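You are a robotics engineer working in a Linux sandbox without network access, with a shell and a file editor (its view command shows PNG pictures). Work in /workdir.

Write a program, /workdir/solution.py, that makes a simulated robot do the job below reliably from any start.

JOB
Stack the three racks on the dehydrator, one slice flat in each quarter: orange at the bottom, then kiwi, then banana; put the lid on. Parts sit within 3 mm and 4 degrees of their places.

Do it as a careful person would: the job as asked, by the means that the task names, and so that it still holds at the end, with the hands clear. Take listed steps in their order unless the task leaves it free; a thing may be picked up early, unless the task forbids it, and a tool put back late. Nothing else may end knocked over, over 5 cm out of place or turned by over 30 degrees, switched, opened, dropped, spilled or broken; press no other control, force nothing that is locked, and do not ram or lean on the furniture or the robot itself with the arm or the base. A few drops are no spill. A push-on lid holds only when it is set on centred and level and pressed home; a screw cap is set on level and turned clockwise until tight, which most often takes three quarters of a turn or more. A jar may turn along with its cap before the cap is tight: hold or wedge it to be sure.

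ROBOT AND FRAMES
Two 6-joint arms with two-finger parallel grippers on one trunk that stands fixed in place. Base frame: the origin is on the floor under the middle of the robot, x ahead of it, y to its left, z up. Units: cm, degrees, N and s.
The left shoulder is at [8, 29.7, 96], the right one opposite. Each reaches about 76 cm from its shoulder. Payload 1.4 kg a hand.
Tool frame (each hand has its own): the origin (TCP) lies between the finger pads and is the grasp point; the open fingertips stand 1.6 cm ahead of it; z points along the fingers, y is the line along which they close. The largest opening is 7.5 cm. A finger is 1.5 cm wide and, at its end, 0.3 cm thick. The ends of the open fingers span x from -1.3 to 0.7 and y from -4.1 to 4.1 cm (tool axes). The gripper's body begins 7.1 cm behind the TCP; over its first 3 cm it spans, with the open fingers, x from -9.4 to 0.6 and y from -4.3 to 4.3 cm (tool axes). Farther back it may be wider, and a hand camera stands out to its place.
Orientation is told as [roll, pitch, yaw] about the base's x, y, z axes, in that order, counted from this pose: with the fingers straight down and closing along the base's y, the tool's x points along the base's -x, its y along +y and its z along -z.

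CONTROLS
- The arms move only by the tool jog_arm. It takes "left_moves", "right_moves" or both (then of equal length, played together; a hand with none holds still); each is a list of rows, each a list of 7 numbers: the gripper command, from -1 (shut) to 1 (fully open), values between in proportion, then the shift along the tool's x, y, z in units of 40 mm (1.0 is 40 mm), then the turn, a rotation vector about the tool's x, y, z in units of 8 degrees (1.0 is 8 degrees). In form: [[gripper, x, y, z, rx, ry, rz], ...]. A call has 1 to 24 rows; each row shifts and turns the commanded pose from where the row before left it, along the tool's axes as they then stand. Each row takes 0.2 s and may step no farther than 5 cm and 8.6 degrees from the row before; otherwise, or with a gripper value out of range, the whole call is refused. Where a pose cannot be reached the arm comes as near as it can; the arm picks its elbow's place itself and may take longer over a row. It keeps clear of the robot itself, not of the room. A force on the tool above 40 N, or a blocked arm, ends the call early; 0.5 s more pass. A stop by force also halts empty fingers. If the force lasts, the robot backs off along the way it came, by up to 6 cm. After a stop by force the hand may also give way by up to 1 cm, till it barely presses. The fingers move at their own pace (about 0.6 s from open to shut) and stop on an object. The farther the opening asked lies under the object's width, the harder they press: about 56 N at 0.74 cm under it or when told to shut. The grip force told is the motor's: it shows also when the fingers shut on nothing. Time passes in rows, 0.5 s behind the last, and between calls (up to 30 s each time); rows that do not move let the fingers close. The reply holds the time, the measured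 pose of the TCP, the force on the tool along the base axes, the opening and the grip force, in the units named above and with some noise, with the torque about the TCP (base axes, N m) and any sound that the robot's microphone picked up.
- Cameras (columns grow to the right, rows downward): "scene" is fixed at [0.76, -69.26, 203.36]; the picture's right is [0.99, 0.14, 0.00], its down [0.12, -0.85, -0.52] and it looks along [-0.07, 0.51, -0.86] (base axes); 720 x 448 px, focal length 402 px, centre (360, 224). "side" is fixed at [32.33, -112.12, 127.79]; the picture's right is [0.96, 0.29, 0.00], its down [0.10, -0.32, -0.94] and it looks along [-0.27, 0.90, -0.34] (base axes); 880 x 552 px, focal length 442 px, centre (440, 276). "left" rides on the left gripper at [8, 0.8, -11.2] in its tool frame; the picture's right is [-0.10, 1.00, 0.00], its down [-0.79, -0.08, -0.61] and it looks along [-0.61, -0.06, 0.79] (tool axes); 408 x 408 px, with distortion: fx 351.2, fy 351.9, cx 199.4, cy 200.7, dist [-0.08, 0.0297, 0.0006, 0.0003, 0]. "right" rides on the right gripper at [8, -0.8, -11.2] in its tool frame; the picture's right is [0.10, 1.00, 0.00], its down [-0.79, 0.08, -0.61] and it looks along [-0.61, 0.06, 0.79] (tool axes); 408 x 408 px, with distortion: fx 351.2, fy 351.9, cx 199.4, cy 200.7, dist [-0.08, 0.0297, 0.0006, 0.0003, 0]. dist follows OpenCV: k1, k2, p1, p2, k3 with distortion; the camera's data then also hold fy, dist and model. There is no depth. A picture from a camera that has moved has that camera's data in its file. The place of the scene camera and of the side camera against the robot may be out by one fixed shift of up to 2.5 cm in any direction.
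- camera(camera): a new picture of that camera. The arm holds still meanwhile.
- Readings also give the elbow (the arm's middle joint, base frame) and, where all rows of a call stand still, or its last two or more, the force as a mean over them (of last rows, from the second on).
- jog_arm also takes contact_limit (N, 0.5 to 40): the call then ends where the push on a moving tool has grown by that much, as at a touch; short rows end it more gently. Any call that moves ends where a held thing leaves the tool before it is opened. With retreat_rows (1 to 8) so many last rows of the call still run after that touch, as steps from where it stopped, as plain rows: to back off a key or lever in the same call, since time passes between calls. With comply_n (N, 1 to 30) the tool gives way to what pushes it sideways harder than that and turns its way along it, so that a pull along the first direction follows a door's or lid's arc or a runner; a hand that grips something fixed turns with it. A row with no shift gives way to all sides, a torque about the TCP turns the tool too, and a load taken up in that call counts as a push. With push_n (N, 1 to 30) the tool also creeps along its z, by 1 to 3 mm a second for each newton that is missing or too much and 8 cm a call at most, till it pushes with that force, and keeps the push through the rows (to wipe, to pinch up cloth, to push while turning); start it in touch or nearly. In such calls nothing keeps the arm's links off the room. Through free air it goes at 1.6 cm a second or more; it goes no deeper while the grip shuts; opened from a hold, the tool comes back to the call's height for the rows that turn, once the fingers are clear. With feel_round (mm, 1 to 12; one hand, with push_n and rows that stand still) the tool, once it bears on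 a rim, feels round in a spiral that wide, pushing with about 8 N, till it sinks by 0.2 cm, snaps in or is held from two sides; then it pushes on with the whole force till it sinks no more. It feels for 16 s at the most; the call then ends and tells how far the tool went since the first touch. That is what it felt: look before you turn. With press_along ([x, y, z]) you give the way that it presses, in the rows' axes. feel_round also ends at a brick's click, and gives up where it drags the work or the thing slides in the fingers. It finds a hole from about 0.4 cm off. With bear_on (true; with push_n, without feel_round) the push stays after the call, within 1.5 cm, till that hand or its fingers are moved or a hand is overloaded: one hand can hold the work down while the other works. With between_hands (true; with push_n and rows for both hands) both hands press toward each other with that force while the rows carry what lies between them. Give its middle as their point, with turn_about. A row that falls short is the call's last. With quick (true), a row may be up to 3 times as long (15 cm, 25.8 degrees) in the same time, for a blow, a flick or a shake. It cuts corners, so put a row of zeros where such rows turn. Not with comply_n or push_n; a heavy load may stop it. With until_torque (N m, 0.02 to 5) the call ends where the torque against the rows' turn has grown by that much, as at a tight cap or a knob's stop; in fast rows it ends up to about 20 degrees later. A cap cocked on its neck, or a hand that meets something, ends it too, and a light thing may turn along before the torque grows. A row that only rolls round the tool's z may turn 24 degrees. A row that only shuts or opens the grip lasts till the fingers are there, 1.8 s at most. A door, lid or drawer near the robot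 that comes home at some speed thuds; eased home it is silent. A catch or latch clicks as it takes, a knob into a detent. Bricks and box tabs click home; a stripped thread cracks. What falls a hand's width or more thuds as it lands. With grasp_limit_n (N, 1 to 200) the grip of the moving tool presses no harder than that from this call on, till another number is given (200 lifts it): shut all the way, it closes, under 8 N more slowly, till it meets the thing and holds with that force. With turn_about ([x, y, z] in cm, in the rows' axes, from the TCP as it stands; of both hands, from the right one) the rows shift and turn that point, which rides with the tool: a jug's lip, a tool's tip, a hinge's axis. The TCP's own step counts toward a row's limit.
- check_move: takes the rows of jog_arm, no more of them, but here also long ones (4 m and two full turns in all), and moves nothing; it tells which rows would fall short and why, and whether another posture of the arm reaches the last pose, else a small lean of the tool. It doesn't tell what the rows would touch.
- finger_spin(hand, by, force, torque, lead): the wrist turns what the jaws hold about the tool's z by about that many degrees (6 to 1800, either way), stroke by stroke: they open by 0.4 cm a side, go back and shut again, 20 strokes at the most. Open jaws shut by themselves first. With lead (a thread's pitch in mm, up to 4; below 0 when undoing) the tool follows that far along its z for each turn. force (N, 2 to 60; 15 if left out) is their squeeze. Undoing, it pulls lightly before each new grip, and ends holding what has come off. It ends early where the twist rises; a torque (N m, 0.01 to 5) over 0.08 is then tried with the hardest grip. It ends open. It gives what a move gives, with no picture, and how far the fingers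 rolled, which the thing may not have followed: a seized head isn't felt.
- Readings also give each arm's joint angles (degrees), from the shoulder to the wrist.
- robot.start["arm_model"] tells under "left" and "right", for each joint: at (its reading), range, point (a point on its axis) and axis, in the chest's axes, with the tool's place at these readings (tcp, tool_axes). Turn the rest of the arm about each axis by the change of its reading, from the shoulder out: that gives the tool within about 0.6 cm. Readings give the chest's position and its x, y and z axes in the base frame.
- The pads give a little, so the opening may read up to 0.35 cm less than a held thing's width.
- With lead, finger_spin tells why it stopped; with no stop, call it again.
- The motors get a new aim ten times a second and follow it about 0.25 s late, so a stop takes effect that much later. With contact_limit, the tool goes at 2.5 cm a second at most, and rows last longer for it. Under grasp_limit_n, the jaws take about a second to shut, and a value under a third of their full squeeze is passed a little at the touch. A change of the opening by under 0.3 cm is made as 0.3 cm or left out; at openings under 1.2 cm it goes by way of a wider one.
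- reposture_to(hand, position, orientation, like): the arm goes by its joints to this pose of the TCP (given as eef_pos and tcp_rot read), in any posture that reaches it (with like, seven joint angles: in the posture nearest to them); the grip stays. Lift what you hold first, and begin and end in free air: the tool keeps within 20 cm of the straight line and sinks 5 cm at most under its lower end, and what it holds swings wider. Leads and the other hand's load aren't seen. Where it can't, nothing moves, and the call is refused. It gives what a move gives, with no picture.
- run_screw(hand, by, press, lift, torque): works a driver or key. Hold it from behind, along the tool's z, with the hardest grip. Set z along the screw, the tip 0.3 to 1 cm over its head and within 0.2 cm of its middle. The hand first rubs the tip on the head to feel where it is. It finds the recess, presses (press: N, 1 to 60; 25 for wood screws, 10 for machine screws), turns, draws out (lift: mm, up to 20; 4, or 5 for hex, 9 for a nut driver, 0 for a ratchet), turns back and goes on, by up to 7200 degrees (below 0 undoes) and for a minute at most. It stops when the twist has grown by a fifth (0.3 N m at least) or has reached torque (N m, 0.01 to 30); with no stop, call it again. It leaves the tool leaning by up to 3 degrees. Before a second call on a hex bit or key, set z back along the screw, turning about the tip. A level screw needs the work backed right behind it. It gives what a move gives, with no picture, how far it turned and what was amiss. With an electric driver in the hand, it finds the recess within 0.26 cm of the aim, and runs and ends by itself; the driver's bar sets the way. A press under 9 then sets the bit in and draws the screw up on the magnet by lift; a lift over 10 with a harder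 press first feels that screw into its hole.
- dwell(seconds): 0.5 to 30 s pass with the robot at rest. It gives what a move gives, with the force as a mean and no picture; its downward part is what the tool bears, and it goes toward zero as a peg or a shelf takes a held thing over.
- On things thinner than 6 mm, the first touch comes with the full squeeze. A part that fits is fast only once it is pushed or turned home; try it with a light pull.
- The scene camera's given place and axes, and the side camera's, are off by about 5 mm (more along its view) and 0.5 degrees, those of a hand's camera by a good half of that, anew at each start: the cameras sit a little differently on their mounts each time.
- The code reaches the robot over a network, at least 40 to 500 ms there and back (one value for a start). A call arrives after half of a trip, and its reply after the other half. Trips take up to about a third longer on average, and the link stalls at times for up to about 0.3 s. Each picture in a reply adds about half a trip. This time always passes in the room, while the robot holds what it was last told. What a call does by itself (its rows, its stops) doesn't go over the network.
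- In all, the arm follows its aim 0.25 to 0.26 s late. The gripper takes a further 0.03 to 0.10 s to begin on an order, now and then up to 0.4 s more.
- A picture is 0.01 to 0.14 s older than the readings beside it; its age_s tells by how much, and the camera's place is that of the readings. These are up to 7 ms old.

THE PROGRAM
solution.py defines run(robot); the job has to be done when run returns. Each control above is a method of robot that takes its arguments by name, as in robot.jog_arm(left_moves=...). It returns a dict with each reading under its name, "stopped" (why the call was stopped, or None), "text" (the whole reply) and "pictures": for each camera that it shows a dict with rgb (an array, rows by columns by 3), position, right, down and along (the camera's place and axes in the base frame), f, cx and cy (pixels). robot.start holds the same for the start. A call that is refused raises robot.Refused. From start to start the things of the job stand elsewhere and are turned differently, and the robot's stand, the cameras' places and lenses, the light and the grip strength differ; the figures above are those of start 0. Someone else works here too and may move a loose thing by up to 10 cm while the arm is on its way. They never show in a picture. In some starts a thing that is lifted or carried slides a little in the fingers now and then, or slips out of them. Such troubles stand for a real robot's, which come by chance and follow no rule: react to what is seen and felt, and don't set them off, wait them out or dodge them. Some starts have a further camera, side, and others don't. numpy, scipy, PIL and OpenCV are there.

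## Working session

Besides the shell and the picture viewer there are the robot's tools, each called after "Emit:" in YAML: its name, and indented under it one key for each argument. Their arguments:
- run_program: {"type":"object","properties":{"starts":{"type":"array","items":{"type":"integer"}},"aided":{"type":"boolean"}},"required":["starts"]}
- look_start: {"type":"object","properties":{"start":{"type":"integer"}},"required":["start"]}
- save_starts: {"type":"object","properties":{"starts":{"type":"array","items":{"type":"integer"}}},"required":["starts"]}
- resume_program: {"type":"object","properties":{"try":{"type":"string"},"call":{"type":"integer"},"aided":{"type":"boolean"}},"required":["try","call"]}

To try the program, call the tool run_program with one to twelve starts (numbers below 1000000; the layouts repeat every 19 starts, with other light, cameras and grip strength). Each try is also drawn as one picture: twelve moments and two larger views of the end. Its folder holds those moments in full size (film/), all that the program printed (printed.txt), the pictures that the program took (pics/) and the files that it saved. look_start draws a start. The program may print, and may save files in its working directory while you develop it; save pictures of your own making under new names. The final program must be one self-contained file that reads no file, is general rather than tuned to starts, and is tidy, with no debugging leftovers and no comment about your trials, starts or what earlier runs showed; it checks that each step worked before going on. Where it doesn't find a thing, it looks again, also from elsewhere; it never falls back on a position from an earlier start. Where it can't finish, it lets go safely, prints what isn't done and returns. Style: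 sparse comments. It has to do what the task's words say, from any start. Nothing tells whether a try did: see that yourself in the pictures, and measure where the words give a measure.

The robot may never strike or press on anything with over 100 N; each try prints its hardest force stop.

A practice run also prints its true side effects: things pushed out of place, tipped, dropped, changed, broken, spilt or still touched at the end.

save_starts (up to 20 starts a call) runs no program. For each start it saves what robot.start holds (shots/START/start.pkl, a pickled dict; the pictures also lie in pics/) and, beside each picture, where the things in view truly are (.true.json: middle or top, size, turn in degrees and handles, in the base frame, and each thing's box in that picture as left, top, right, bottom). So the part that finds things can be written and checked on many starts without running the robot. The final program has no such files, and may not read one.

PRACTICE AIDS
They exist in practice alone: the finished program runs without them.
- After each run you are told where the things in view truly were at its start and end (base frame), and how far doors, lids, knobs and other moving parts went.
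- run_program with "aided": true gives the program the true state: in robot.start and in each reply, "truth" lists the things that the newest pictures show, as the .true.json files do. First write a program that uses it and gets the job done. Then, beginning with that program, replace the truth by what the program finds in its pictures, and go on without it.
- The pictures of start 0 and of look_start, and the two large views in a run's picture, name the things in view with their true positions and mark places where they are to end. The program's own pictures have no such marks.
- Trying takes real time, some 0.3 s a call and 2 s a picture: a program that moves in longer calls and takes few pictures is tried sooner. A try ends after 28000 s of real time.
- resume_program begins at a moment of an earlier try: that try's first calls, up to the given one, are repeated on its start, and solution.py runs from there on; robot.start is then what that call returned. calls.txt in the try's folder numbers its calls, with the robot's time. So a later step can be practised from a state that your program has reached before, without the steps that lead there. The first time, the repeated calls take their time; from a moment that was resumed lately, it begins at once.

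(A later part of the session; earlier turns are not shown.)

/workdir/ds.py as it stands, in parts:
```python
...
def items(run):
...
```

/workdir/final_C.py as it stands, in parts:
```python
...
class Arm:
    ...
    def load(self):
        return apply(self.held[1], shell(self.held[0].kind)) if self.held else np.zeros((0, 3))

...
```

View /workdir/v/last050.png

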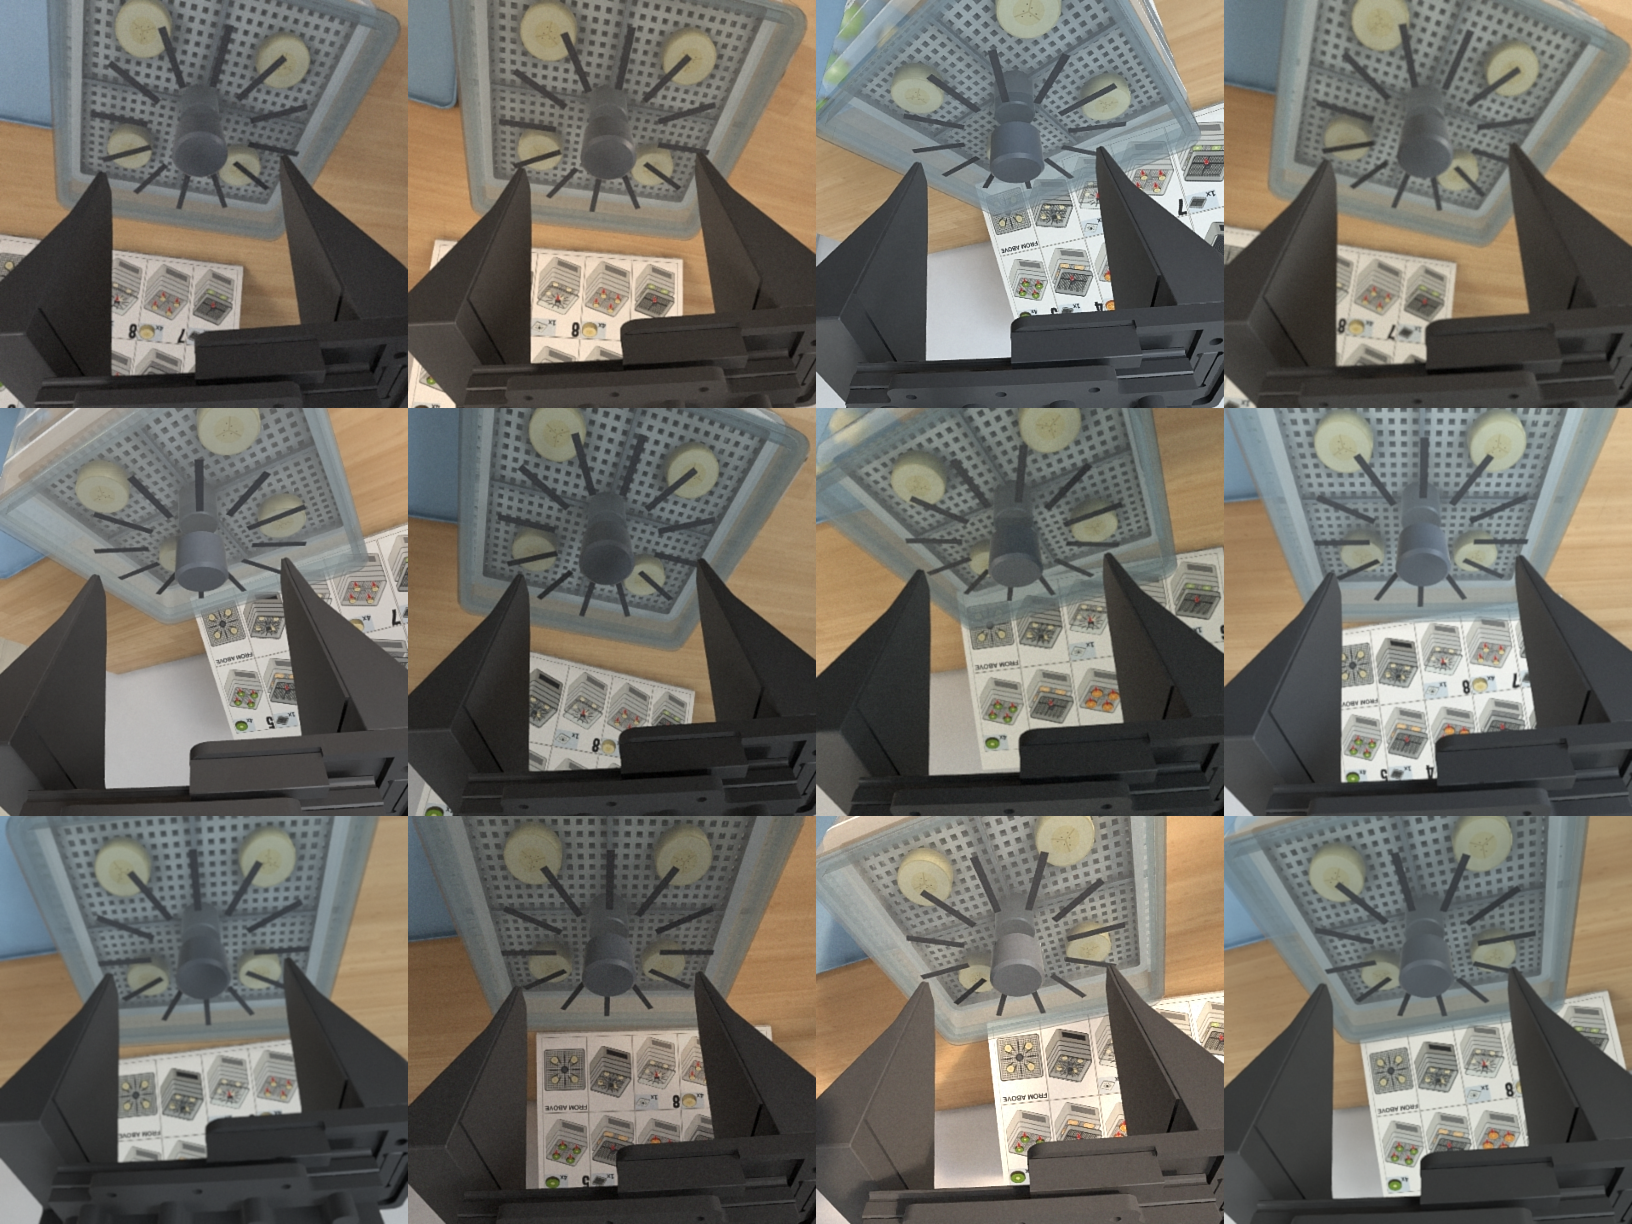

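```bash
cd /workdir && cmp solution.py final_C.py && cmp solution.py runs/050_start323/solution.py && cmp solution.py runs/049_start300/solution.py && echo same; grep -n "#" solution.py | grep -v -- "-----" | cut -c1-170; grep -nE "print\(|open\(|pickle|truth|sleep" solution.py; cat runs/050_start322/pics/$(ls runs/050_start322/pics | grep json | sed -n 80p) | head -c 700; echo; sed -n 200,206p runs/050_start322/calls.txt
python3 - <<'E'
import glob,json,cv2,numpy as np,os
from o49 import D as A
import io,contextlib
with contextlib.redirect_stdout(io.StringIO()):
    from o50 import D as B
ims=[]
for run,D in (('049',A),('050',B)):
  for s,(b,rs,l,sl) in D.items():
    if len(sl[0])==4: continue
    pick=None
    for f in sorted(glob.glob(f'runs/{run}_start{s}/pics/*_left.json'),key=lambda f:int(os.path.basename(f).split('_')[0])):
        j=json.load(open(f)); p=np.array(j['position']); v=np.array([b[0],b[1],83])-p; d=np.linalg.norm(v)
        if 21<d<28 and v@np.array(j['along'])/d>0.95:
            im=cv2.imread(f[:-5]+'.png'); h=cv2.cvtColor(im,cv2.COLOR_BGR2HSV)
            a=np.radians(b[2]); R=np.array([[np.cos(a),-np.sin(a)],[np.sin(a),np.cos(a)]]); n=0
            for q in ((1,1),(1,-1),(-1,1),(-1,-1)):
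                w=np.array([*(np.array(b[:2])+R@q*4.38),83])-p; z=w@j['along']; u=int(200+351*(w@j['right'])/z); r=int(200+351*(w@j['down'])/z)
                c=h[max(r-8,0):max(r+8,1),max(u-8,0):max(u+8,1)].reshape(-1,3)
                if len(c): m=np.median(c,axis=0); n+= 8<m[0]<28 and m[1]>125
            if n==4: pick=(f,im)
    im=cv2.resize(pick[1],(300,300)) if pick else np.zeros((300,300,3),np.uint8)
    cv2.putText(im,f'{s} '+(os.path.basename(pick[0])[:3] if pick else '-'),(3,290),0,.6,(0,0,255),2); ims.append(im)
while len(ims)%4: ims.append(ims[0]*0)
cv2.imwrite('v/or.png',np.vstack([np.hstack(ims[i:i+4]) for i in range(0,len(ims),4)]))
E
```

```text
same
567:        # Shadows can pass for ribs, but not for the crisp edges of the frame and the hub.
977:            # The soft arm rides up as it pulls, so it pulls on only while it is low.
1092:                # What the other arm has seen of it since may belong to either place.
1317:    # -- moving about
1356:    # -- measuring the square parts
1422:    # -- the first survey
1530:    # -- the tray and the slices
1729:                    # A flat grasp is unsteady, so it is kept for a dehydrator that cannot be reached otherwise.
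1769:            # Fingertips that lean any flatter slide over the lid; a hand on its side reaches a little farther.
1806:    # -- picking up
1859:            # Jaws that start to shut from close by meet the part gently.
1880:            # Close to the rim of the tray, only the upper edge of a slice can be gripped.
1900:    # -- putting down
1917:                # A slice's distance from the camera is less sure than its bearing, and it swings level as it is set down.
1949:        # The hand keeps on in one direction, so that the play of its joints is the same for the picture and the laying.
1997:        # The soft arm slides outward as it bears down.
2092:    # -- the racks and the lid
2182:    # -- the slices
2266:    # -- the whole job
2290:        print(f"Stopped because {trouble}. Not done: {', '.join(job.undone())}.")
2294:        print(f"The arms are not parked because {trouble}.")
{"position": [37.29, 18.42, 93.73], "right": [0.4888, 0.8716, 0.0392], "down": [0.3044, -0.2124, 0.9286], "along": [0.8176, -0.4419, -0.3691], "f": 351.2, "cx": 199.4, "cy": 200.7, "fy": 351.9, "dist": [-0.08, 0.0297, 0.0006, 0.0003, 0], "model": "radial", "age_s": 0.045}
200 393.0 s jog_arm
201 394.6 s jog_arm
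202 394.6 s camera
203 402.2 s jog_arm
204 404.8 s jog_arm
205 410.3 s jog_arm
206 413.3 s jog_arm
```

View /workdir/v/or.png

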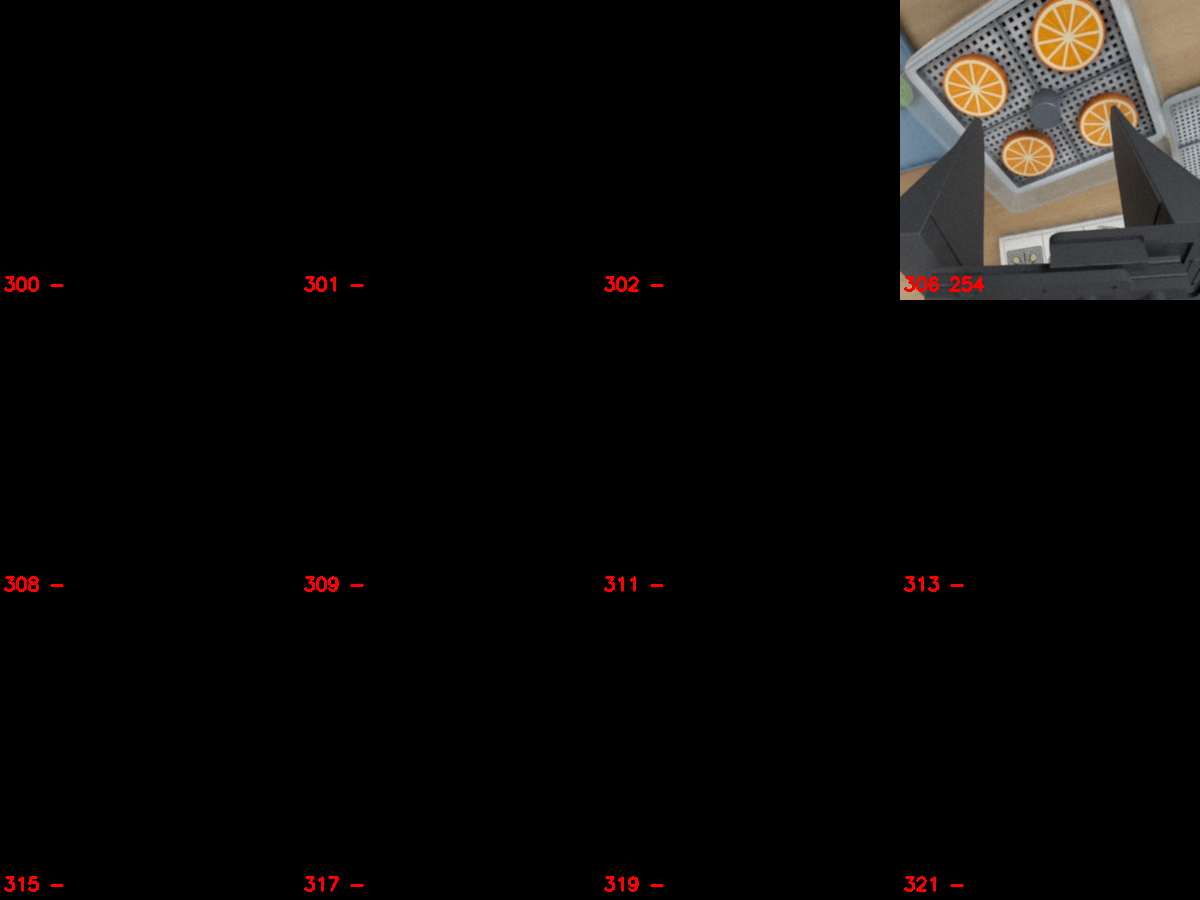

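```bash
cd /workdir && python3 - <<'E'
import glob,json,cv2,numpy as np,os
from o49 import D as A
import io,contextlib
with contextlib.redirect_stdout(io.StringIO()):
    from o50 import D as B
ims=[]
for run,D in (('049',A),('050',B)):
  for s,(b,rs,l,sl) in D.items():
    if len(sl[0])==4: continue
    c=[]
    for f in sorted(glob.glob(f'runs/{run}_start{s}/pics/*_left.json'),key=lambda f:int(os.path.basename(f).split('_')[0])):
        j=json.load(open(f)); p=np.array(j['position']); v=np.array([b[0],b[1],83])-p; d=np.linalg.norm(v)
        if 22<d<27 and v@np.array(j['along'])/d>0.9 and p[2]>100:
            im=cv2.imread(f[:-5]+'.png'); h=cv2.cvtColor(im,cv2.COLOR_BGR2HSV)[:260,60:350]
            c.append((int(((h[...,0]>8)&(h[...,0]<28)&(h[...,1]>165)).sum()),f,im))
    m=max(x[0] for x in c); _,f,im=[x for x in c if x[0]>0.9*m][-1]
    im=cv2.resize(im,(300,300)); cv2.putText(im,f'{s} '+os.path.basename(f)[:3],(3,290),0,.6,(0,0,255),2); ims.append(im)
cv2.imwrite('v/or.png',np.vstack([np.hstack(ims[i:i+4]) for i in range(0,len(ims),4)]))
E
```

```text
(no output)
```

View /workdir/v/or.png

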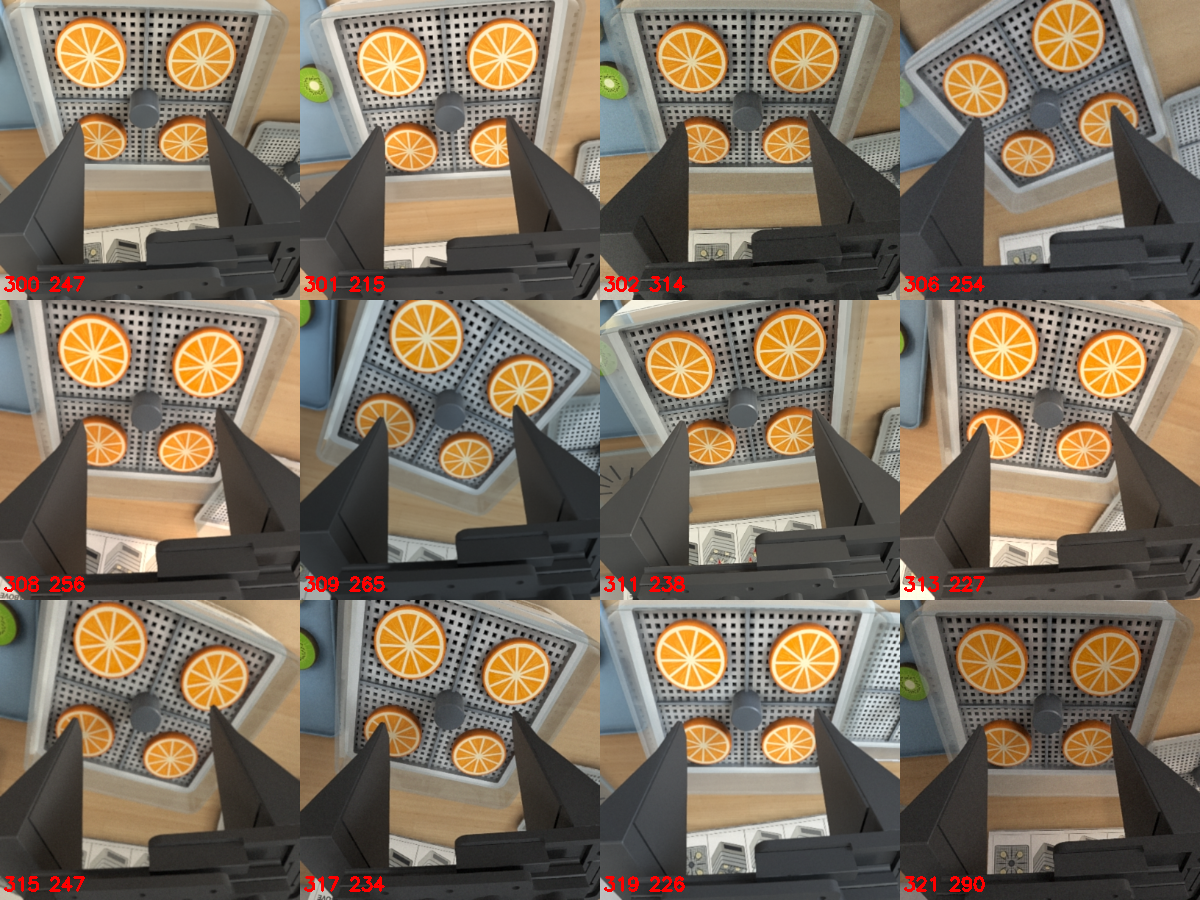

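```bash
cd /workdir && cmp solution.py final_C.py && echo same && python3 - <<'E'
import glob,cv2,numpy as np,os
n=lambda f:int(os.path.basename(f).split('_')[0])
fs=[f for f in sorted(glob.glob('runs/050_start322/pics/*.png'),key=n) if n(f)>85 and ('left' in f or 'right' in f)]
ims=[]
for f in fs:
    im=cv2.resize(cv2.imread(f)[:330,40:370],(120,120),interpolation=cv2.INTER_AREA); cv2.putText(im,str(n(f))+os.path.basename(f).split('_')[1][0],(2,115),0,.45,(0,0,255),1); ims.append(im)
print(len(ims))
while len(ims)%16: ims.append(ims[0]*0)
cv2.imwrite('v/g.png',np.vstack([np.hstack(ims[i:i+16]) for i in range(0,len(ims),16)]))
E
```

```text
same
121
```

View /workdir/v/g.png

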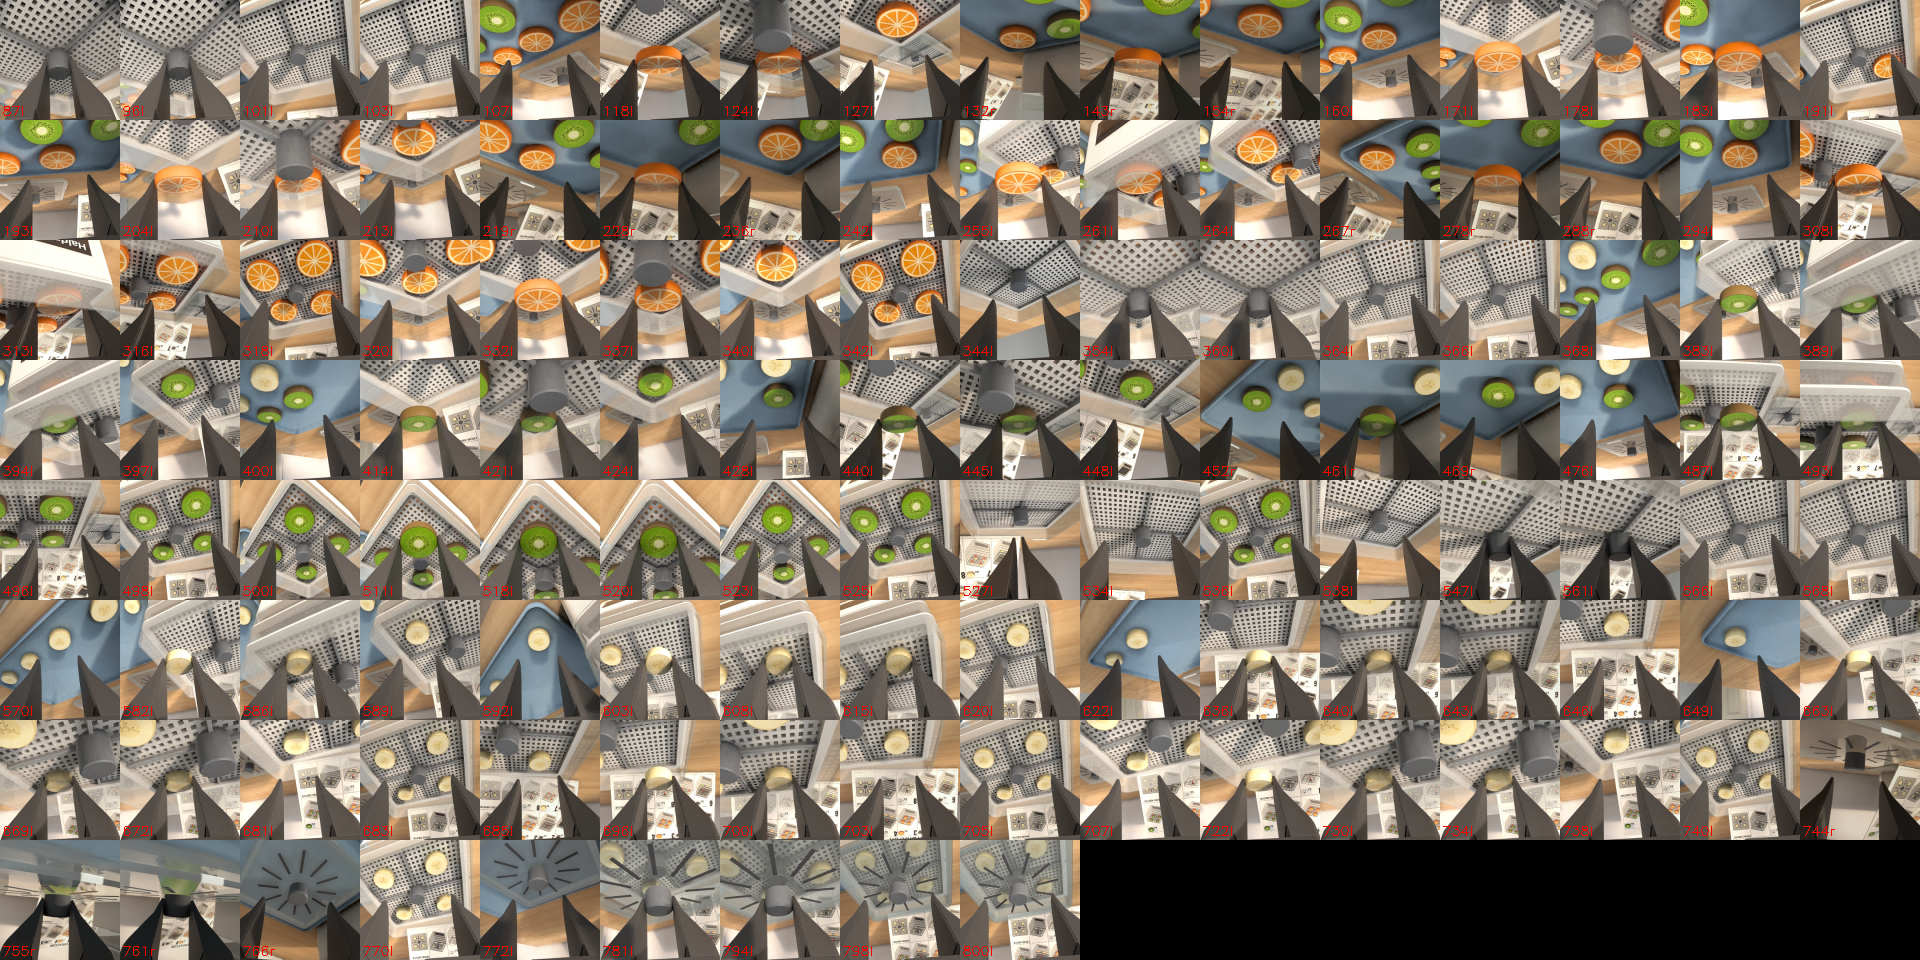

